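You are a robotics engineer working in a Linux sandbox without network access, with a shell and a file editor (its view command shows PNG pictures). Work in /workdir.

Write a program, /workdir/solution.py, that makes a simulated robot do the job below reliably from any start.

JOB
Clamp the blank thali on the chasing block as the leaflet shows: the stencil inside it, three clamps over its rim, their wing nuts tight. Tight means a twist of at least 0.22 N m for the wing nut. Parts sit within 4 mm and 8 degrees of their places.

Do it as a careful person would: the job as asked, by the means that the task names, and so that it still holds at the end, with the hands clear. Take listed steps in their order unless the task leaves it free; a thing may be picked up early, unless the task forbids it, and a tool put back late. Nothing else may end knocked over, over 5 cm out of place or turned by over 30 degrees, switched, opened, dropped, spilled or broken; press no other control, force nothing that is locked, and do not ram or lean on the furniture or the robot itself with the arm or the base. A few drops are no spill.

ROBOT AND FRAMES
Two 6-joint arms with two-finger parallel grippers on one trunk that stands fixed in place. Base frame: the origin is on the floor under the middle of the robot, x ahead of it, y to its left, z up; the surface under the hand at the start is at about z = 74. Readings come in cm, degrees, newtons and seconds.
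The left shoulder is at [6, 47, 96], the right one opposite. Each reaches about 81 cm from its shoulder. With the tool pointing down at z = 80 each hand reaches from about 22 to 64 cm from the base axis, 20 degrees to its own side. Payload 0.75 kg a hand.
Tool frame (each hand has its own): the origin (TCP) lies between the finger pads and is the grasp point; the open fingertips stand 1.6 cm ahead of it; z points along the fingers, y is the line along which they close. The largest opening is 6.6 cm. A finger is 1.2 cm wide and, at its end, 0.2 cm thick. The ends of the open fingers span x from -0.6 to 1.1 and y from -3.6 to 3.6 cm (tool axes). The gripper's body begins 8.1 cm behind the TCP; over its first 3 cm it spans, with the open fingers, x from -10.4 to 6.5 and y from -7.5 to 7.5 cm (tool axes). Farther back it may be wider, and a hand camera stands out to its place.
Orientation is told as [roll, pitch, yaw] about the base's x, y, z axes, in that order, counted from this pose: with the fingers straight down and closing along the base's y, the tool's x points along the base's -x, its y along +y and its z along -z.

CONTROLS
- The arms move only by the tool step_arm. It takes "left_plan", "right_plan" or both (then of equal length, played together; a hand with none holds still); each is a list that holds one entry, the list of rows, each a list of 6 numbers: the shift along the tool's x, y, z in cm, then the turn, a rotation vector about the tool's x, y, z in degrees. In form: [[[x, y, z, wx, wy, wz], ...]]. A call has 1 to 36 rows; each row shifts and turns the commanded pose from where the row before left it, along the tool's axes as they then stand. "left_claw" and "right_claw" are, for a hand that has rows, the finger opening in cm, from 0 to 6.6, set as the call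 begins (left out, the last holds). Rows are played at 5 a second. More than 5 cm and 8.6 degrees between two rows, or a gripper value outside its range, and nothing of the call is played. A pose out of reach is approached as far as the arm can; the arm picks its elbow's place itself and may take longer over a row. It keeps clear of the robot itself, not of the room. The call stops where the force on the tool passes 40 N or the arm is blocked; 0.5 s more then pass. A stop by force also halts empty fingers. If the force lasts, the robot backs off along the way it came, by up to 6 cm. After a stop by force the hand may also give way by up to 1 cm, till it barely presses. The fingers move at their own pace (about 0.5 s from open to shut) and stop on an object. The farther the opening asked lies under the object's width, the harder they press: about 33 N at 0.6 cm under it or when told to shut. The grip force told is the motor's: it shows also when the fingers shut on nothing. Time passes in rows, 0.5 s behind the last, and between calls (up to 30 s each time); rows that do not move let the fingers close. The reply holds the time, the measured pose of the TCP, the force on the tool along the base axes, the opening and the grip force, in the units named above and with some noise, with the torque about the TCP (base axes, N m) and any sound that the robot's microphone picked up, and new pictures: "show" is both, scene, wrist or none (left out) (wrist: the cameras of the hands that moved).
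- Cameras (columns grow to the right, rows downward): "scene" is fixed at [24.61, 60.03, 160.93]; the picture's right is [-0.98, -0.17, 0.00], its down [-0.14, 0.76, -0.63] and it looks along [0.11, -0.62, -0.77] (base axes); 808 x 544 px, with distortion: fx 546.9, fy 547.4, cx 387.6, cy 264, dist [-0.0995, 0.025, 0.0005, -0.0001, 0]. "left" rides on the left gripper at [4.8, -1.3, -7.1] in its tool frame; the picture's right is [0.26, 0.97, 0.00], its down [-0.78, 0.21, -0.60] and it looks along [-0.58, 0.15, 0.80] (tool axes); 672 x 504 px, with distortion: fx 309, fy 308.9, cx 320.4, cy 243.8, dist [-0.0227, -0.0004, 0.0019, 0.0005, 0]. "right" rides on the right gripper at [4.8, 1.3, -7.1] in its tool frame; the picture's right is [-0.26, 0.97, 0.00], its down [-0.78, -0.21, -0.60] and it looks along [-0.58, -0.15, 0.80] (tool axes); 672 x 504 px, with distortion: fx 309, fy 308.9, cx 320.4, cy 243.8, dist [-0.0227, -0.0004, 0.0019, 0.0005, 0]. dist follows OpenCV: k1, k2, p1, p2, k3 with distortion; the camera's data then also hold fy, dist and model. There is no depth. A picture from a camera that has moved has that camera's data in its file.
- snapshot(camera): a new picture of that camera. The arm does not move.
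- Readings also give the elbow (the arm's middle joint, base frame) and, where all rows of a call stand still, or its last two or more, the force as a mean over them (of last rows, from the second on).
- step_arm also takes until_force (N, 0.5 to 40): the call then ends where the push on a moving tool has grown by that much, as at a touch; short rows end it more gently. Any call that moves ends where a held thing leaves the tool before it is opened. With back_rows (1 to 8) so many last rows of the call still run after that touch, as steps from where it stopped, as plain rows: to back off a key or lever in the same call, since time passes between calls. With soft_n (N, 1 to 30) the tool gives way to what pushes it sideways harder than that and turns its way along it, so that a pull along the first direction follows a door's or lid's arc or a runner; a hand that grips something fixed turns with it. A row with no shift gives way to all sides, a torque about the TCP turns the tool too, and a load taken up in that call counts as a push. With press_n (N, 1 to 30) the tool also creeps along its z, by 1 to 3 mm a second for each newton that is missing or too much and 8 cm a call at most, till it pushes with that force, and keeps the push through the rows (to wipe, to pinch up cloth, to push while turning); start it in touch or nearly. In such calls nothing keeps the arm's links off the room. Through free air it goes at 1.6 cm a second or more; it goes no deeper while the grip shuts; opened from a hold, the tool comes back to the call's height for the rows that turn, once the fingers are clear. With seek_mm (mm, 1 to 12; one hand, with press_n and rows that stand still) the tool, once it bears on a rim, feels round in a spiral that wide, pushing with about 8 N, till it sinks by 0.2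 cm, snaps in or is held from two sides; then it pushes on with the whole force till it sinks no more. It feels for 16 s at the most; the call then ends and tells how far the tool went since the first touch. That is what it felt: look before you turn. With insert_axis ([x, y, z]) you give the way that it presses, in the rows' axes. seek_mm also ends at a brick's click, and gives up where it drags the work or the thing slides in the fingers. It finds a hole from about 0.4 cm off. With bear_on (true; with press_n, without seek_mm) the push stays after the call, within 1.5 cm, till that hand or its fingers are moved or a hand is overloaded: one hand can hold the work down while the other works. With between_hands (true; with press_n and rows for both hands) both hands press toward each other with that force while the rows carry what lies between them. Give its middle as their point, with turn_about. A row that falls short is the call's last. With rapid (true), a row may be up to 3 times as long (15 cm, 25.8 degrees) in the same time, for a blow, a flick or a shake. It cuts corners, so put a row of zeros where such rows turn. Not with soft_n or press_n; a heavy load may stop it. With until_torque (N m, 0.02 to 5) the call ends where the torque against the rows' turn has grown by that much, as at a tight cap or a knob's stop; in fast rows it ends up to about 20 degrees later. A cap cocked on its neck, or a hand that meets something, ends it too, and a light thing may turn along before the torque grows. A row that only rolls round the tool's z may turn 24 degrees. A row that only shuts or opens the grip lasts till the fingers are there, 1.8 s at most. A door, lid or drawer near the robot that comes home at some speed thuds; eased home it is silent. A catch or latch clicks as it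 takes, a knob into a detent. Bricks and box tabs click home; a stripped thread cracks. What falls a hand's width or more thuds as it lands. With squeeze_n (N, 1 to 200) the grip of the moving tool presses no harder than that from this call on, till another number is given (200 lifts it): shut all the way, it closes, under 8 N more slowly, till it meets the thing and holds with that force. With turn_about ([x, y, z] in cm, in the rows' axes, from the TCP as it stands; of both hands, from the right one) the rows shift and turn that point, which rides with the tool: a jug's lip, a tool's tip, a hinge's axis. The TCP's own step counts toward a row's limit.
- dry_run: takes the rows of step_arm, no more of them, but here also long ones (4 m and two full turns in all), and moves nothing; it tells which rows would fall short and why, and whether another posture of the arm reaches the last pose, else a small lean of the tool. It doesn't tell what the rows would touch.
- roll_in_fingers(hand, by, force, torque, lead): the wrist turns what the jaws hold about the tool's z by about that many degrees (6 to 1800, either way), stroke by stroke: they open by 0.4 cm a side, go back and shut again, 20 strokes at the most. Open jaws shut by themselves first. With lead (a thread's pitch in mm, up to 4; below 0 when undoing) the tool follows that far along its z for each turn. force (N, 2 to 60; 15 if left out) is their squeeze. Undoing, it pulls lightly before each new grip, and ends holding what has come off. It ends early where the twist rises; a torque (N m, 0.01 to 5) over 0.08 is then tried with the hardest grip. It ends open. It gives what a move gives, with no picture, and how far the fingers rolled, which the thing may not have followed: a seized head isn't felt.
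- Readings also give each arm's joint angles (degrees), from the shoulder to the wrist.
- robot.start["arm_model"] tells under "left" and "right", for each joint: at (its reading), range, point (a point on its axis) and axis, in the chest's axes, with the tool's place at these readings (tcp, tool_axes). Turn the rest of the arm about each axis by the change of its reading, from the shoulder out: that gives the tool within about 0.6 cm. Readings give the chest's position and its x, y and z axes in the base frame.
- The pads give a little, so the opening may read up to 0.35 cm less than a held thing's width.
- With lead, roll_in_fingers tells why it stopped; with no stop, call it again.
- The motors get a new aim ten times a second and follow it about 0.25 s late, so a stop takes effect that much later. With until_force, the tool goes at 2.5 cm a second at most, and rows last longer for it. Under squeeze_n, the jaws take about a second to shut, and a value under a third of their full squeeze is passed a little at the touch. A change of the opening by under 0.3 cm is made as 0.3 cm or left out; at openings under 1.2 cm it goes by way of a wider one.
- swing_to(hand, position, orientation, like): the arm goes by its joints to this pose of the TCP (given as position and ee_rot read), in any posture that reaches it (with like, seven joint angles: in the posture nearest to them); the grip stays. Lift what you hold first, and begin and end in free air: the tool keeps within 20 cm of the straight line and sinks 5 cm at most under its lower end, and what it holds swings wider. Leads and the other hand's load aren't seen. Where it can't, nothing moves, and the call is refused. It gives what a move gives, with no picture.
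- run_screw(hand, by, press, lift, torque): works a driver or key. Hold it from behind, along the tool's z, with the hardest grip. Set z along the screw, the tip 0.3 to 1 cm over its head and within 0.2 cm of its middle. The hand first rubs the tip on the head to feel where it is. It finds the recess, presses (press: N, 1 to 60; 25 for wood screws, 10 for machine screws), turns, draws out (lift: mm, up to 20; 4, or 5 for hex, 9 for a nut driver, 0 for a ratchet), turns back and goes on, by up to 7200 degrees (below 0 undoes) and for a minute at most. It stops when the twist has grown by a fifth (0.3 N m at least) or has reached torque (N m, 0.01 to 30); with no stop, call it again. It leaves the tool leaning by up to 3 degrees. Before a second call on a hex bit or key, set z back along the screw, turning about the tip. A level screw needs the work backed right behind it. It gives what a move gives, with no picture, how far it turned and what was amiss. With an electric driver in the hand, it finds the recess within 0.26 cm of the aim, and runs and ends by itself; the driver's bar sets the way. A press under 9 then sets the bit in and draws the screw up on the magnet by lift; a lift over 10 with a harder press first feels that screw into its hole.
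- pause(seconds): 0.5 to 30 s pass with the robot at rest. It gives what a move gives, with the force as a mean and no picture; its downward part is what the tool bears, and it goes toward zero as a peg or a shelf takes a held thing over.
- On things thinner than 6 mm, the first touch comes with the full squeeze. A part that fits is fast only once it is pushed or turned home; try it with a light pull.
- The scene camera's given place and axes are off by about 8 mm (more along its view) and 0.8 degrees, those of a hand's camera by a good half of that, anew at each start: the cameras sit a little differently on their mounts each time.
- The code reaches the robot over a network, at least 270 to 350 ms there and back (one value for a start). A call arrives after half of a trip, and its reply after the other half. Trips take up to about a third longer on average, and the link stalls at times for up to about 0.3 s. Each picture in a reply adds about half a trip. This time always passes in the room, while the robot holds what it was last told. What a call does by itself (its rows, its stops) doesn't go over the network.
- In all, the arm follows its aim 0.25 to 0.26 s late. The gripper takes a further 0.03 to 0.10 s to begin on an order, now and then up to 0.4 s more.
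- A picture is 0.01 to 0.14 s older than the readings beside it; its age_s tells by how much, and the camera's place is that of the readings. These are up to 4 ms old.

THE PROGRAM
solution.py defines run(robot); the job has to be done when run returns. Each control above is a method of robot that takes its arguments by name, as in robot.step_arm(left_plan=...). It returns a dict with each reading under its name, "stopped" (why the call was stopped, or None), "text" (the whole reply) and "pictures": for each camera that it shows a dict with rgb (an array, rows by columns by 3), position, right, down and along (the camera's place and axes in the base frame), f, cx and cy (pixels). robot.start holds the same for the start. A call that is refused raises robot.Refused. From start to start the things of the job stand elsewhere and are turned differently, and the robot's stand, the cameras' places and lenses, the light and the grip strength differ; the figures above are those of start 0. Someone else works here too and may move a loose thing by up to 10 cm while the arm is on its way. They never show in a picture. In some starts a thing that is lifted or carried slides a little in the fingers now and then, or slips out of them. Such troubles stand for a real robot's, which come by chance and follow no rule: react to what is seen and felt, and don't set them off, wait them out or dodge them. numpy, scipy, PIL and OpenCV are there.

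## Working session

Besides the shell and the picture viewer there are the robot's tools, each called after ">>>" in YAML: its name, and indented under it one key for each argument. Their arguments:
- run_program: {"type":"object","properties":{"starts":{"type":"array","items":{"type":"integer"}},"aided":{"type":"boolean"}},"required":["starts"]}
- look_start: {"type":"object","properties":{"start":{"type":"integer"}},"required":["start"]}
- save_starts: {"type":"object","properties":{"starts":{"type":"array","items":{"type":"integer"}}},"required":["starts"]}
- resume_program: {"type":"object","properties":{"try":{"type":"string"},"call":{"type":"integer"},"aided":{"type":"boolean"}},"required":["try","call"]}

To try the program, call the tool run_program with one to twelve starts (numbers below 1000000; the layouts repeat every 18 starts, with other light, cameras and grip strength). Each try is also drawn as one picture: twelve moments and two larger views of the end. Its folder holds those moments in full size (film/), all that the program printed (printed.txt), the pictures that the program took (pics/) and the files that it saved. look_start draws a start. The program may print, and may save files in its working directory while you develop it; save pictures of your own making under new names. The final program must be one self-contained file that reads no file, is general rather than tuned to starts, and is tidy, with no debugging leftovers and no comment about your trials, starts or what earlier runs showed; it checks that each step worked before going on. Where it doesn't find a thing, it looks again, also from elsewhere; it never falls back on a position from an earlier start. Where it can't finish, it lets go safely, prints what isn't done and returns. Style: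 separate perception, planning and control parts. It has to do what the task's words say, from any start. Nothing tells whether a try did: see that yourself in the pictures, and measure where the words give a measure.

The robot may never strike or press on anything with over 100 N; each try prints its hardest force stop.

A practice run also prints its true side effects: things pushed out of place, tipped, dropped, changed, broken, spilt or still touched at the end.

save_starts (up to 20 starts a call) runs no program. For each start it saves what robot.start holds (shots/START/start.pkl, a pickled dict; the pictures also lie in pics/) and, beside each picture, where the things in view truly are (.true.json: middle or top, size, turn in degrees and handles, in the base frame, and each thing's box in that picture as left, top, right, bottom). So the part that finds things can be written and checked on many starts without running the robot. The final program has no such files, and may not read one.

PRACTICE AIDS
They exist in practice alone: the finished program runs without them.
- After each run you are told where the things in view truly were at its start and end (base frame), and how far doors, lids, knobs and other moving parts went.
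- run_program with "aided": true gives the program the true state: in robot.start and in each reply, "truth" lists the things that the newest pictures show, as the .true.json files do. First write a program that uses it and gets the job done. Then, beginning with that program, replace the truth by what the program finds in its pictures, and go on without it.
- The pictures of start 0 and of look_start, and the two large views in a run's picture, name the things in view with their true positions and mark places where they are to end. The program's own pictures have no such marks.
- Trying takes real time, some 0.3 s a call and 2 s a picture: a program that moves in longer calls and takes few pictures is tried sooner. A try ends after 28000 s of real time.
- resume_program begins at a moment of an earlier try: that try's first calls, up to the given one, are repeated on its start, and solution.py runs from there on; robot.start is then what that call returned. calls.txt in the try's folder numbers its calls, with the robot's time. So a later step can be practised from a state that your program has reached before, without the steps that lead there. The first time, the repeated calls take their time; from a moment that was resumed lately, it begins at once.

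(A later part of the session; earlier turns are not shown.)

>>> run_program:
  starts: [245,246,247,248,249,250,251,252,253]

```text
start 245: the program ran to its end; ended at 2535 s after 1103 calls; force stops 4, the hardest at 57 N; side effects: none; picture: runs/041_start245/film.png
truly, at the start (base frame, cm): chasing block middle [52.1, -5.4, 79.9], turned -90.0 degrees; blank brass thali middle [56.8, 29.9, 76.2], turned 39.0 degrees; leaf stencil middle [58.1, -34.3, 76.9], turned 84.0 degrees; step clamp middle [36.2, -23.0, 76.0], turned -170.0 degrees; step clamp middle [38.3, -30.2, 75.8], turned -86.0 degrees; step clamp middle [45.1, -44.6, 74.6], turned 109.0 degrees; wing nut middle [34.1, 30.7, 74.8], turned -60.0 degrees; wing nut middle [35.3, 24.1, 74.8], turned -93.0 degrees; wing nut middle [34.5, -1.8, 74.9], turned 31.0 degrees; chasing set board middle [51.6, -5.4, 76.2], turned -90.0 degrees
truly, at the end (base frame, cm): chasing block middle [52.2, -3.9, 79.9], turned -89.0 degrees; blank brass thali middle [52.4, -3.9, 81.0], turned -8.0 degrees; leaf stencil middle [52.2, -4.0, 82.0], turned 121.0 degrees; step clamp middle [46.8, 4.9, 81.3], turned 119.0 degrees; step clamp middle [62.5, -3.8, 81.3], turned 0.0 degrees; step clamp middle [47.3, -13.0, 81.3], turned -123.0 degrees; wing nut middle [46.8, 4.9, 84.1], turned -46.0 degrees; wing nut middle [62.5, -3.7, 84.1], turned -59.0 degrees; wing nut middle [47.2, -12.9, 84.1], turned 109.0 degrees
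The thali is clamped, with the stencil inside and all three wing nuts tight.

start 246: the program ran to its end; ended at 1952 s after 840 calls; force stops 0; side effects: none; picture: runs/041_start246/film.png
truly, at the start (base frame, cm): chasing block middle [57.1, -0.4, 79.9], turned -90.0 degrees; blank brass thali middle [62.6, 28.8, 76.2], turned 80.0 degrees; leaf stencil middle [63.2, -34.4, 76.9], turned 166.0 degrees; step clamp middle [39.1, 0.8, 74.6], turned -67.0 degrees; step clamp middle [39.6, -27.5, 75.2], turned -18.0 degrees; step clamp middle [42.3, -37.0, 74.6], turned 146.0 degrees; wing nut middle [43.6, 31.6, 76.0], turned 134.0 degrees; wing nut middle [44.6, 24.2, 76.0], turned 27.0 degrees; wing nut middle [40.7, 16.7, 75.0], turned 61.0 degrees; chasing set board middle [56.6, -0.4, 76.2], turned -90.0 degrees
truly, at the end (base frame, cm): chasing block middle [55.4, -0.3, 79.9], turned -90.0 degrees; blank brass thali middle [55.4, -0.2, 81.0], turned 31.0 degrees; leaf stencil middle [55.5, -0.3, 82.0], turned 151.0 degrees; step clamp middle [50.3, 8.6, 81.3], turned 119.0 degrees; step clamp middle [65.7, -0.5, 81.3], turned 2.0 degrees; step clamp middle [50.2, -9.2, 81.3], turned -124.0 degrees; wing nut middle [65.7, -0.4, 84.1], turned -94.0 degrees; wing nut middle [50.3, 8.6, 84.1], turned -116.0 degrees; wing nut middle [50.2, -9.2, 84.1], turned -6.0 degrees
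The thali is clamped, with the stencil inside and all three wing nuts tight.

start 247: the program ran to its end; ended at 1641 s after 674 calls; force stops 0; side effects: none; picture: runs/041_start247/film.png
truly, at the start (base frame, cm): chasing block middle [37.4, -3.9, 79.9], turned 179.0 degrees; blank brass thali middle [44.6, 32.0, 76.2], turned 18.0 degrees; leaf stencil middle [46.7, -28.6, 76.9], turned -90.0 degrees; step clamp middle [26.8, -21.1, 76.3], turned -164.0 degrees; step clamp middle [25.8, -33.0, 75.2], turned 41.0 degrees; step clamp middle [30.2, -40.7, 75.2], turned 116.0 degrees; wing nut middle [26.9, 33.2, 75.0], turned -86.0 degrees; wing nut middle [24.3, 20.5, 75.1], turned -90.0 degrees; wing nut middle [30.8, 15.6, 75.9], turned -145.0 degrees; chasing set board middle [40.7, -3.7, 76.2], turned -90.0 degrees; chasing block leaflet middle [69.9, -5.7, 87.3], turned -91.0 degrees
truly, at the end (base frame, cm): chasing block middle [37.3, -3.8, 79.9], turned -177.0 degrees; blank brass thali middle [37.4, -3.7, 81.0], turned -43.0 degrees; leaf stencil middle [37.4, -3.9, 82.0], turned -57.0 degrees; step clamp middle [28.1, 0.8, 81.3], turned 152.0 degrees; step clamp middle [45.9, 1.9, 81.3], turned 34.0 degrees; step clamp middle [38.0, -14.1, 81.3], turned -87.0 degrees; wing nut middle [28.1, 0.8, 84.1], turned 58.0 degrees; wing nut middle [37.9, -14.1, 84.1], turned 23.0 degrees; wing nut middle [45.9, 1.8, 84.1], turned 82.0 degrees
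The thali is clamped, with the stencil inside and all three wing nuts tight.

start 248: the program ran to its end; ended at 1623 s after 655 calls; force stops 1, the hardest at 40 N; side effects: none; picture: runs/041_start248/film.png
truly, at the start (base frame, cm): chasing block middle [42.3, -6.6, 79.9], turned -90.0 degrees; blank brass thali middle [45.3, 28.5, 76.2], turned -101.0 degrees; leaf stencil middle [47.5, -31.6, 76.9], turned -90.0 degrees; step clamp middle [24.9, -33.0, 75.0], turned -109.0 degrees; step clamp middle [32.1, -28.2, 76.8], turned 0.0 degrees; step clamp middle [36.4, -37.7, 75.8], turned -90.0 degrees; wing nut middle [24.8, 18.7, 75.2], turned 54.0 degrees; wing nut middle [29.3, 30.6, 75.0], turned -32.0 degrees; wing nut middle [25.2, 10.4, 74.8], turned 85.0 degrees; chasing set board middle [41.8, -6.6, 76.2], turned -90.0 degrees; chasing block leaflet middle [70.5, -2.1, 87.3], turned -90.0 degrees
truly, at the end (base frame, cm): chasing block middle [42.8, -6.8, 79.9], turned -92.0 degrees; blank brass thali middle [42.9, -6.9, 81.0], turned -160.0 degrees; leaf stencil middle [42.9, -6.8, 82.0], turned -62.0 degrees; step clamp middle [53.1, -7.2, 81.3], turned -2.0 degrees; step clamp middle [37.9, 2.3, 81.3], turned 119.0 degrees; step clamp middle [37.3, -15.6, 81.3], turned -123.0 degrees; wing nut middle [53.1, -7.2, 84.1], turned -79.0 degrees; wing nut middle [37.3, -15.6, 84.1], turned -1.0 degrees; wing nut middle [38.0, 2.3, 84.1], turned 43.0 degrees; chasing set board middle [41.8, -6.6, 76.2], turned -90.0 degrees
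The thali is clamped, with the stencil inside and all three wing nuts tight.

start 249: the program ran to its end; ended at 1744 s after 706 calls; force stops 1, the hardest at 40 N; side effects: none; picture: runs/041_start249/film.png
truly, at the start (base frame, cm): chasing block middle [47.1, -0.4, 79.9], turned -90.0 degrees; blank brass thali middle [53.7, 31.4, 76.2], turned -177.0 degrees; leaf stencil middle [52.4, -25.4, 76.9], turned -90.0 degrees; step clamp middle [29.1, 1.7, 75.0], turned 108.0 degrees; step clamp middle [30.0, -9.9, 74.6], turned 100.0 degrees; step clamp middle [48.1, -37.9, 75.0], turned -151.0 degrees; wing nut middle [30.6, 33.5, 75.0], turned 78.0 degrees; wing nut middle [38.8, 28.9, 75.9], turned 14.0 degrees; wing nut middle [33.8, 17.3, 75.9], turned 127.0 degrees; chasing set board middle [46.6, -0.4, 76.2], turned -90.0 degrees
truly, at the end (base frame, cm): chasing block middle [47.6, -0.4, 79.9], turned -90.0 degrees; blank brass thali middle [47.7, -0.5, 81.0], turned 135.0 degrees; leaf stencil middle [47.6, -0.5, 82.0], turned -90.0 degrees; step clamp middle [42.4, 8.5, 81.3], turned 120.0 degrees; step clamp middle [42.4, -9.3, 81.3], turned -121.0 degrees; step clamp middle [57.9, -0.4, 81.3], turned -3.0 degrees; wing nut middle [42.4, -9.3, 84.1], turned 18.0 degrees; wing nut middle [42.5, 8.5, 84.1], turned -68.0 degrees; wing nut middle [57.9, -0.5, 84.1], turned -133.0 degrees
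The thali is clamped, with the stencil inside and all three wing nuts tight.

start 250: the program ran to its end; ended at 1799 s after 716 calls; force stops 1, the hardest at 40 N; side effects: none; picture: runs/041_start250/film.png
truly, at the start (base frame, cm): chasing block middle [45.8, -0.3, 79.9], turned -91.0 degrees; blank brass thali middle [50.1, 25.2, 76.2], turned -91.0 degrees; leaf stencil middle [55.3, -33.6, 76.9], turned -175.0 degrees; step clamp middle [41.6, -17.5, 75.8], turned 23.0 degrees; step clamp middle [41.4, -30.8, 75.8], turned -11.0 degrees; step clamp middle [32.4, -33.7, 76.8], turned -89.0 degrees; wing nut middle [43.4, 37.5, 74.9], turned 71.0 degrees; wing nut middle [34.6, 18.1, 76.0], turned -90.0 degrees; wing nut middle [28.3, 16.4, 74.8], turned -112.0 degrees; chasing set board middle [45.3, -0.3, 76.2], turned -91.0 degrees
truly, at the end (base frame, cm): chasing block middle [46.1, -0.3, 79.9], turned -92.0 degrees; blank brass thali middle [46.2, -0.4, 81.0], turned -133.0 degrees; leaf stencil middle [46.1, -0.3, 82.0], turned -122.0 degrees; step clamp middle [56.4, -0.8, 81.3], turned -3.0 degrees; step clamp middle [41.3, 8.8, 81.3], turned 119.0 degrees; step clamp middle [40.6, -9.1, 81.3], turned -121.0 degrees; wing nut middle [40.6, -9.0, 84.1], turned -72.0 degrees; wing nut middle [56.4, -0.7, 84.1], turned -108.0 degrees; wing nut middle [41.3, 8.8, 84.1], turned -61.0 degrees
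The thali is clamped, with the stencil inside and all three wing nuts tight.

start 251: the program ran to its end; ended at 1798 s after 760 calls; force stops 0; side effects: none; picture: runs/041_start251/film.png
truly, at the start (base frame, cm): chasing block middle [51.6, -4.5, 79.9], turned -91.0 degrees; blank brass thali middle [60.9, 29.1, 76.2], turned 112.0 degrees; leaf stencil middle [56.4, -29.6, 76.9], turned -91.0 degrees; step clamp middle [45.0, -43.1, 75.0], turned -178.0 degrees; step clamp middle [32.7, -8.1, 75.0], turned 70.0 degrees; step clamp middle [34.7, -22.0, 75.7], turned -149.0 degrees; wing nut middle [41.7, 31.2, 75.7], turned 111.0 degrees; wing nut middle [40.2, 13.5, 76.0], turned 40.0 degrees; wing nut middle [34.5, 5.0, 74.9], turned 52.0 degrees; chasing set board middle [51.1, -4.5, 76.2], turned -91.0 degrees
truly, at the end (base frame, cm): chasing block middle [51.0, -4.5, 79.9], turned -91.0 degrees; blank brass thali middle [51.1, -4.4, 81.0], turned 61.0 degrees; leaf stencil middle [51.1, -4.5, 82.0], turned -91.0 degrees; step clamp middle [45.7, -13.3, 81.3], turned -123.0 degrees; step clamp middle [61.3, -4.8, 81.3], turned -2.0 degrees; step clamp middle [46.2, 4.6, 81.3], turned 123.0 degrees; wing nut middle [45.7, -13.3, 84.1], turned -45.0 degrees; wing nut middle [46.1, 4.5, 84.1], turned 56.0 degrees; wing nut middle [61.3, -4.7, 84.1], turned 88.0 degrees
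The thali is clamped, with the stencil inside and all three wing nuts tight.

start 252: the program ran to its end; ended at 1766 s after 708 calls; force stops 1, the hardest at 50 N; side effects: none; picture: runs/041_start252/film.png
truly, at the start (base frame, cm): chasing block middle [40.7, -2.1, 79.9], turned -92.0 degrees; blank brass thali middle [47.6, 25.2, 76.2], turned -2.0 degrees; leaf stencil middle [49.0, -35.6, 76.9], turned 60.0 degrees; step clamp middle [36.0, -20.3, 75.8], turned 1.0 degrees; step clamp middle [25.7, -26.1, 75.8], turned 95.0 degrees; step clamp middle [25.6, -36.9, 75.1], turned -55.0 degrees; wing nut middle [24.5, 15.9, 75.0], turned -69.0 degrees; wing nut middle [23.0, 26.3, 74.8], turned -70.0 degrees; wing nut middle [31.1, 18.2, 76.0], turned -132.0 degrees; chasing set board middle [40.2, -2.0, 76.2], turned -92.0 degrees; chasing block leaflet middle [72.0, 0.7, 87.3], turned -100.0 degrees
truly, at the end (base frame, cm): chasing block middle [41.2, -2.0, 79.9], turned -93.0 degrees; blank brass thali middle [41.2, -2.0, 81.0], turned -46.0 degrees; leaf stencil middle [41.2, -2.0, 82.0], turned 87.0 degrees; step clamp middle [35.5, -10.6, 81.3], turned -123.0 degrees; step clamp middle [51.4, -2.6, 81.3], turned -3.0 degrees; step clamp middle [36.6, 7.2, 81.3], turned 119.0 degrees; wing nut middle [35.6, -10.6, 84.1], turned -45.0 degrees; wing nut middle [51.5, -2.6, 84.1], turned 34.0 degrees; wing nut middle [36.5, 7.2, 84.1], turned -60.0 degrees
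The thali is clamped, with the stencil inside and all three wing nuts tight.

start 253: the program ran to its end; ended at 1588 s after 655 calls; force stops 0; side effects: none; picture: runs/041_start253/film.png
truly, at the start (base frame, cm): chasing block middle [41.6, -6.6, 79.9], turned -90.0 degrees; blank brass thali middle [45.3, 24.7, 76.2], turned 105.0 degrees; leaf stencil middle [50.6, -39.8, 76.9], turned 167.0 degrees; step clamp middle [25.3, -38.8, 75.2], turned -59.0 degrees; step clamp middle [37.1, -25.7, 75.8], turned 122.0 degrees; step clamp middle [37.3, -33.2, 75.8], turned -74.0 degrees; wing nut middle [41.2, 11.3, 76.0], turned 1.0 degrees; wing nut middle [26.0, 31.2, 74.8], turned 156.0 degrees; wing nut middle [29.6, 19.9, 76.0], turned -92.0 degrees; chasing set board middle [41.1, -6.6, 76.2], turned -90.0 degrees
truly, at the end (base frame, cm): chasing block middle [41.9, -6.5, 79.9], turned -90.0 degrees; blank brass thali middle [42.1, -6.4, 81.0], turned 54.0 degrees; leaf stencil middle [42.0, -6.5, 82.0], turned -150.0 degrees; step clamp middle [52.2, -6.6, 81.3], turned 0.0 degrees; step clamp middle [36.8, 2.5, 81.3], turned 121.0 degrees; step clamp middle [36.8, -15.4, 81.3], turned -121.0 degrees; wing nut middle [36.7, -15.4, 84.1], turned -70.0 degrees; wing nut middle [52.2, -6.6, 84.1], turned 15.0 degrees; wing nut middle [36.8, 2.5, 84.1], turned -75.0 degrees; chasing set board middle [41.1, -6.6, 76.2], turned -90.0 degrees
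The thali is clamped, with the stencil inside and all three wing nuts tight.
```

```bash
cd /workdir && cmp solution.py dev/final_037.py && echo "final file in place"; for r in 037_start218 038_start227 040_start236 041_start245; do cmp solution.py runs/$r/solution.py && echo "same as $r"; done
cat > dev/a_tmp.py <<'E'
import glob,cv2,json,os,numpy as np
d='/workdir/runs/041_start245/pics'
num=lambda f:int(os.path.basename(f).split('_')[0])
fs=sorted(glob.glob(d+'/*_left.png')+glob.glob(d+'/*_right.png'),key=num)
print(len(fs))
fs=[f for f in fs if num(f)>60]
fs=[fs[i] for i in np.linspace(0,len(fs)-1,56).astype(int)]
ims=[]
for f in fs:
    im=cv2.resize(cv2.imread(f),(196,147),interpolation=cv2.INTER_AREA)
    cv2.putText(im,os.path.basename(f)[:-4],(3,14),0,.45,(0,255,255),1)
    ims.append(im)
cv2.imwrite('/workdir/view/g.png',np.vstack([np.hstack(ims[i:i+7]) for i in range(0,len(ims),7)]))
E
cd dev && python3 a_tmp.py
```

```text
final file in place
same as 037_start218
same as 038_start227
same as 040_start236
same as 041_start245
238
```

View /workdir/runs/041_start245/film.png

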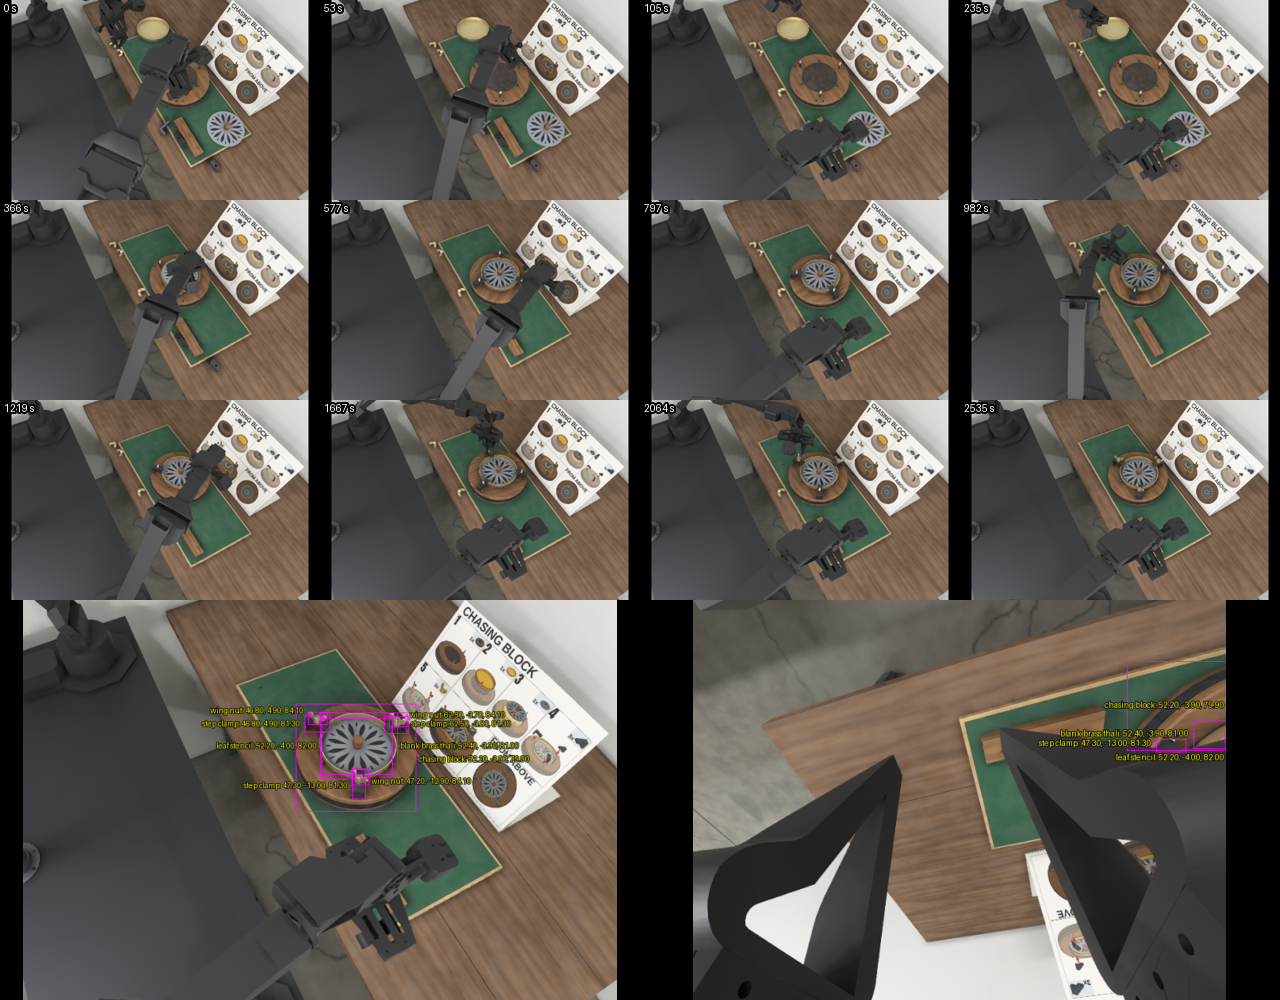

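View /workdir/view/g.png

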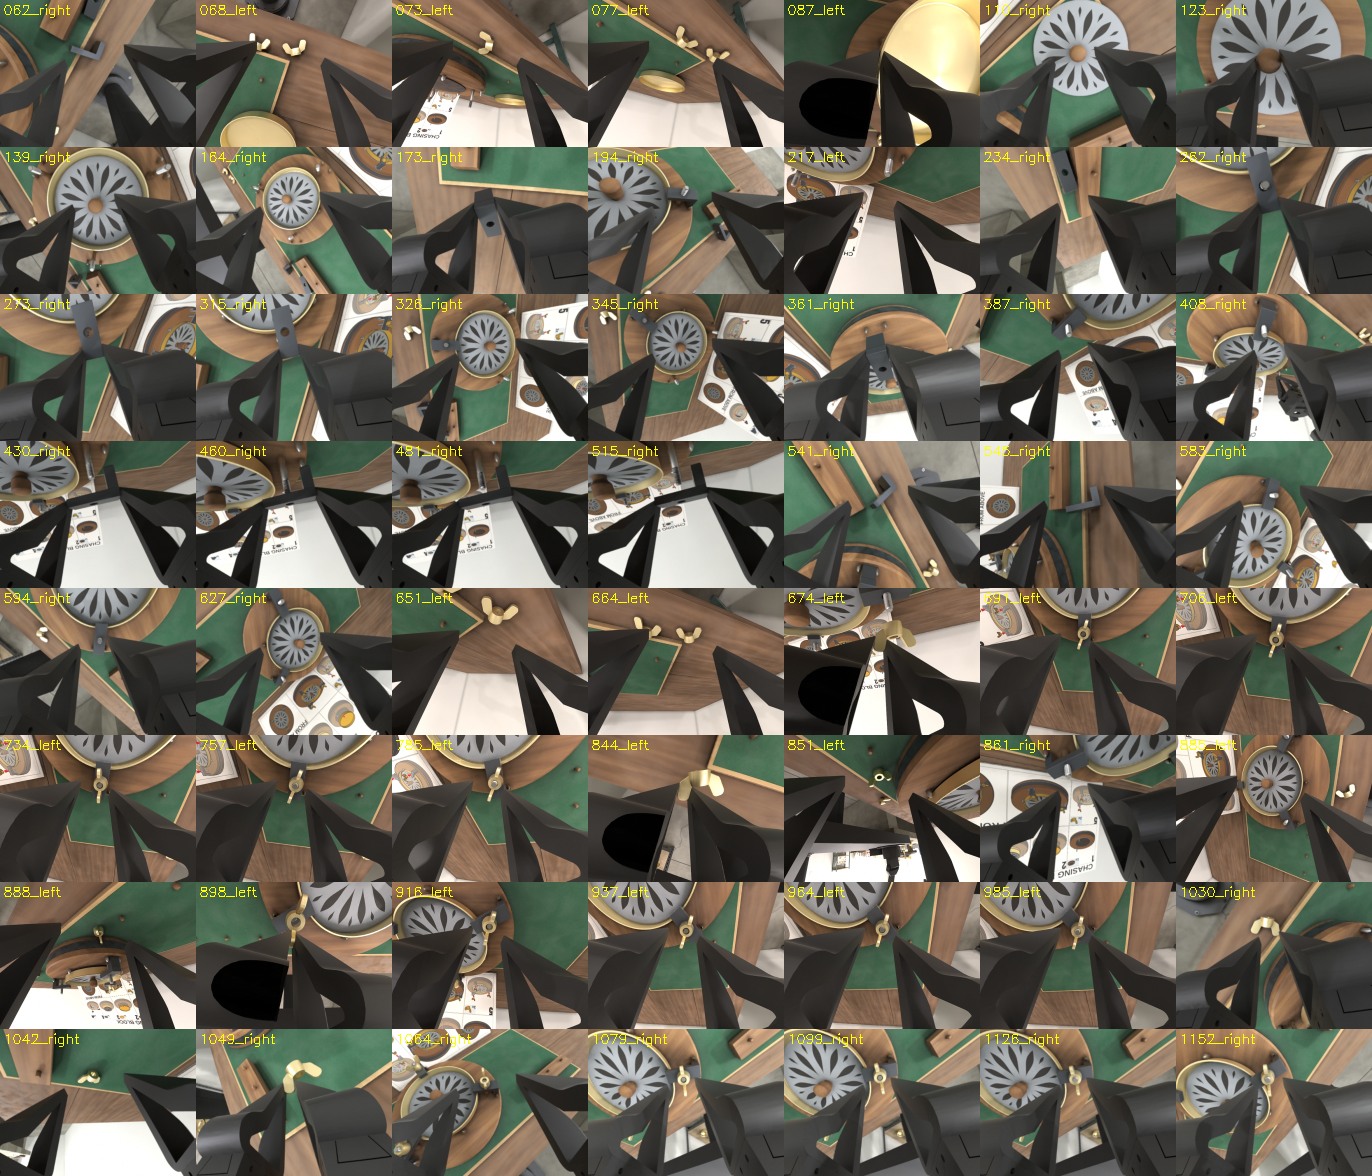

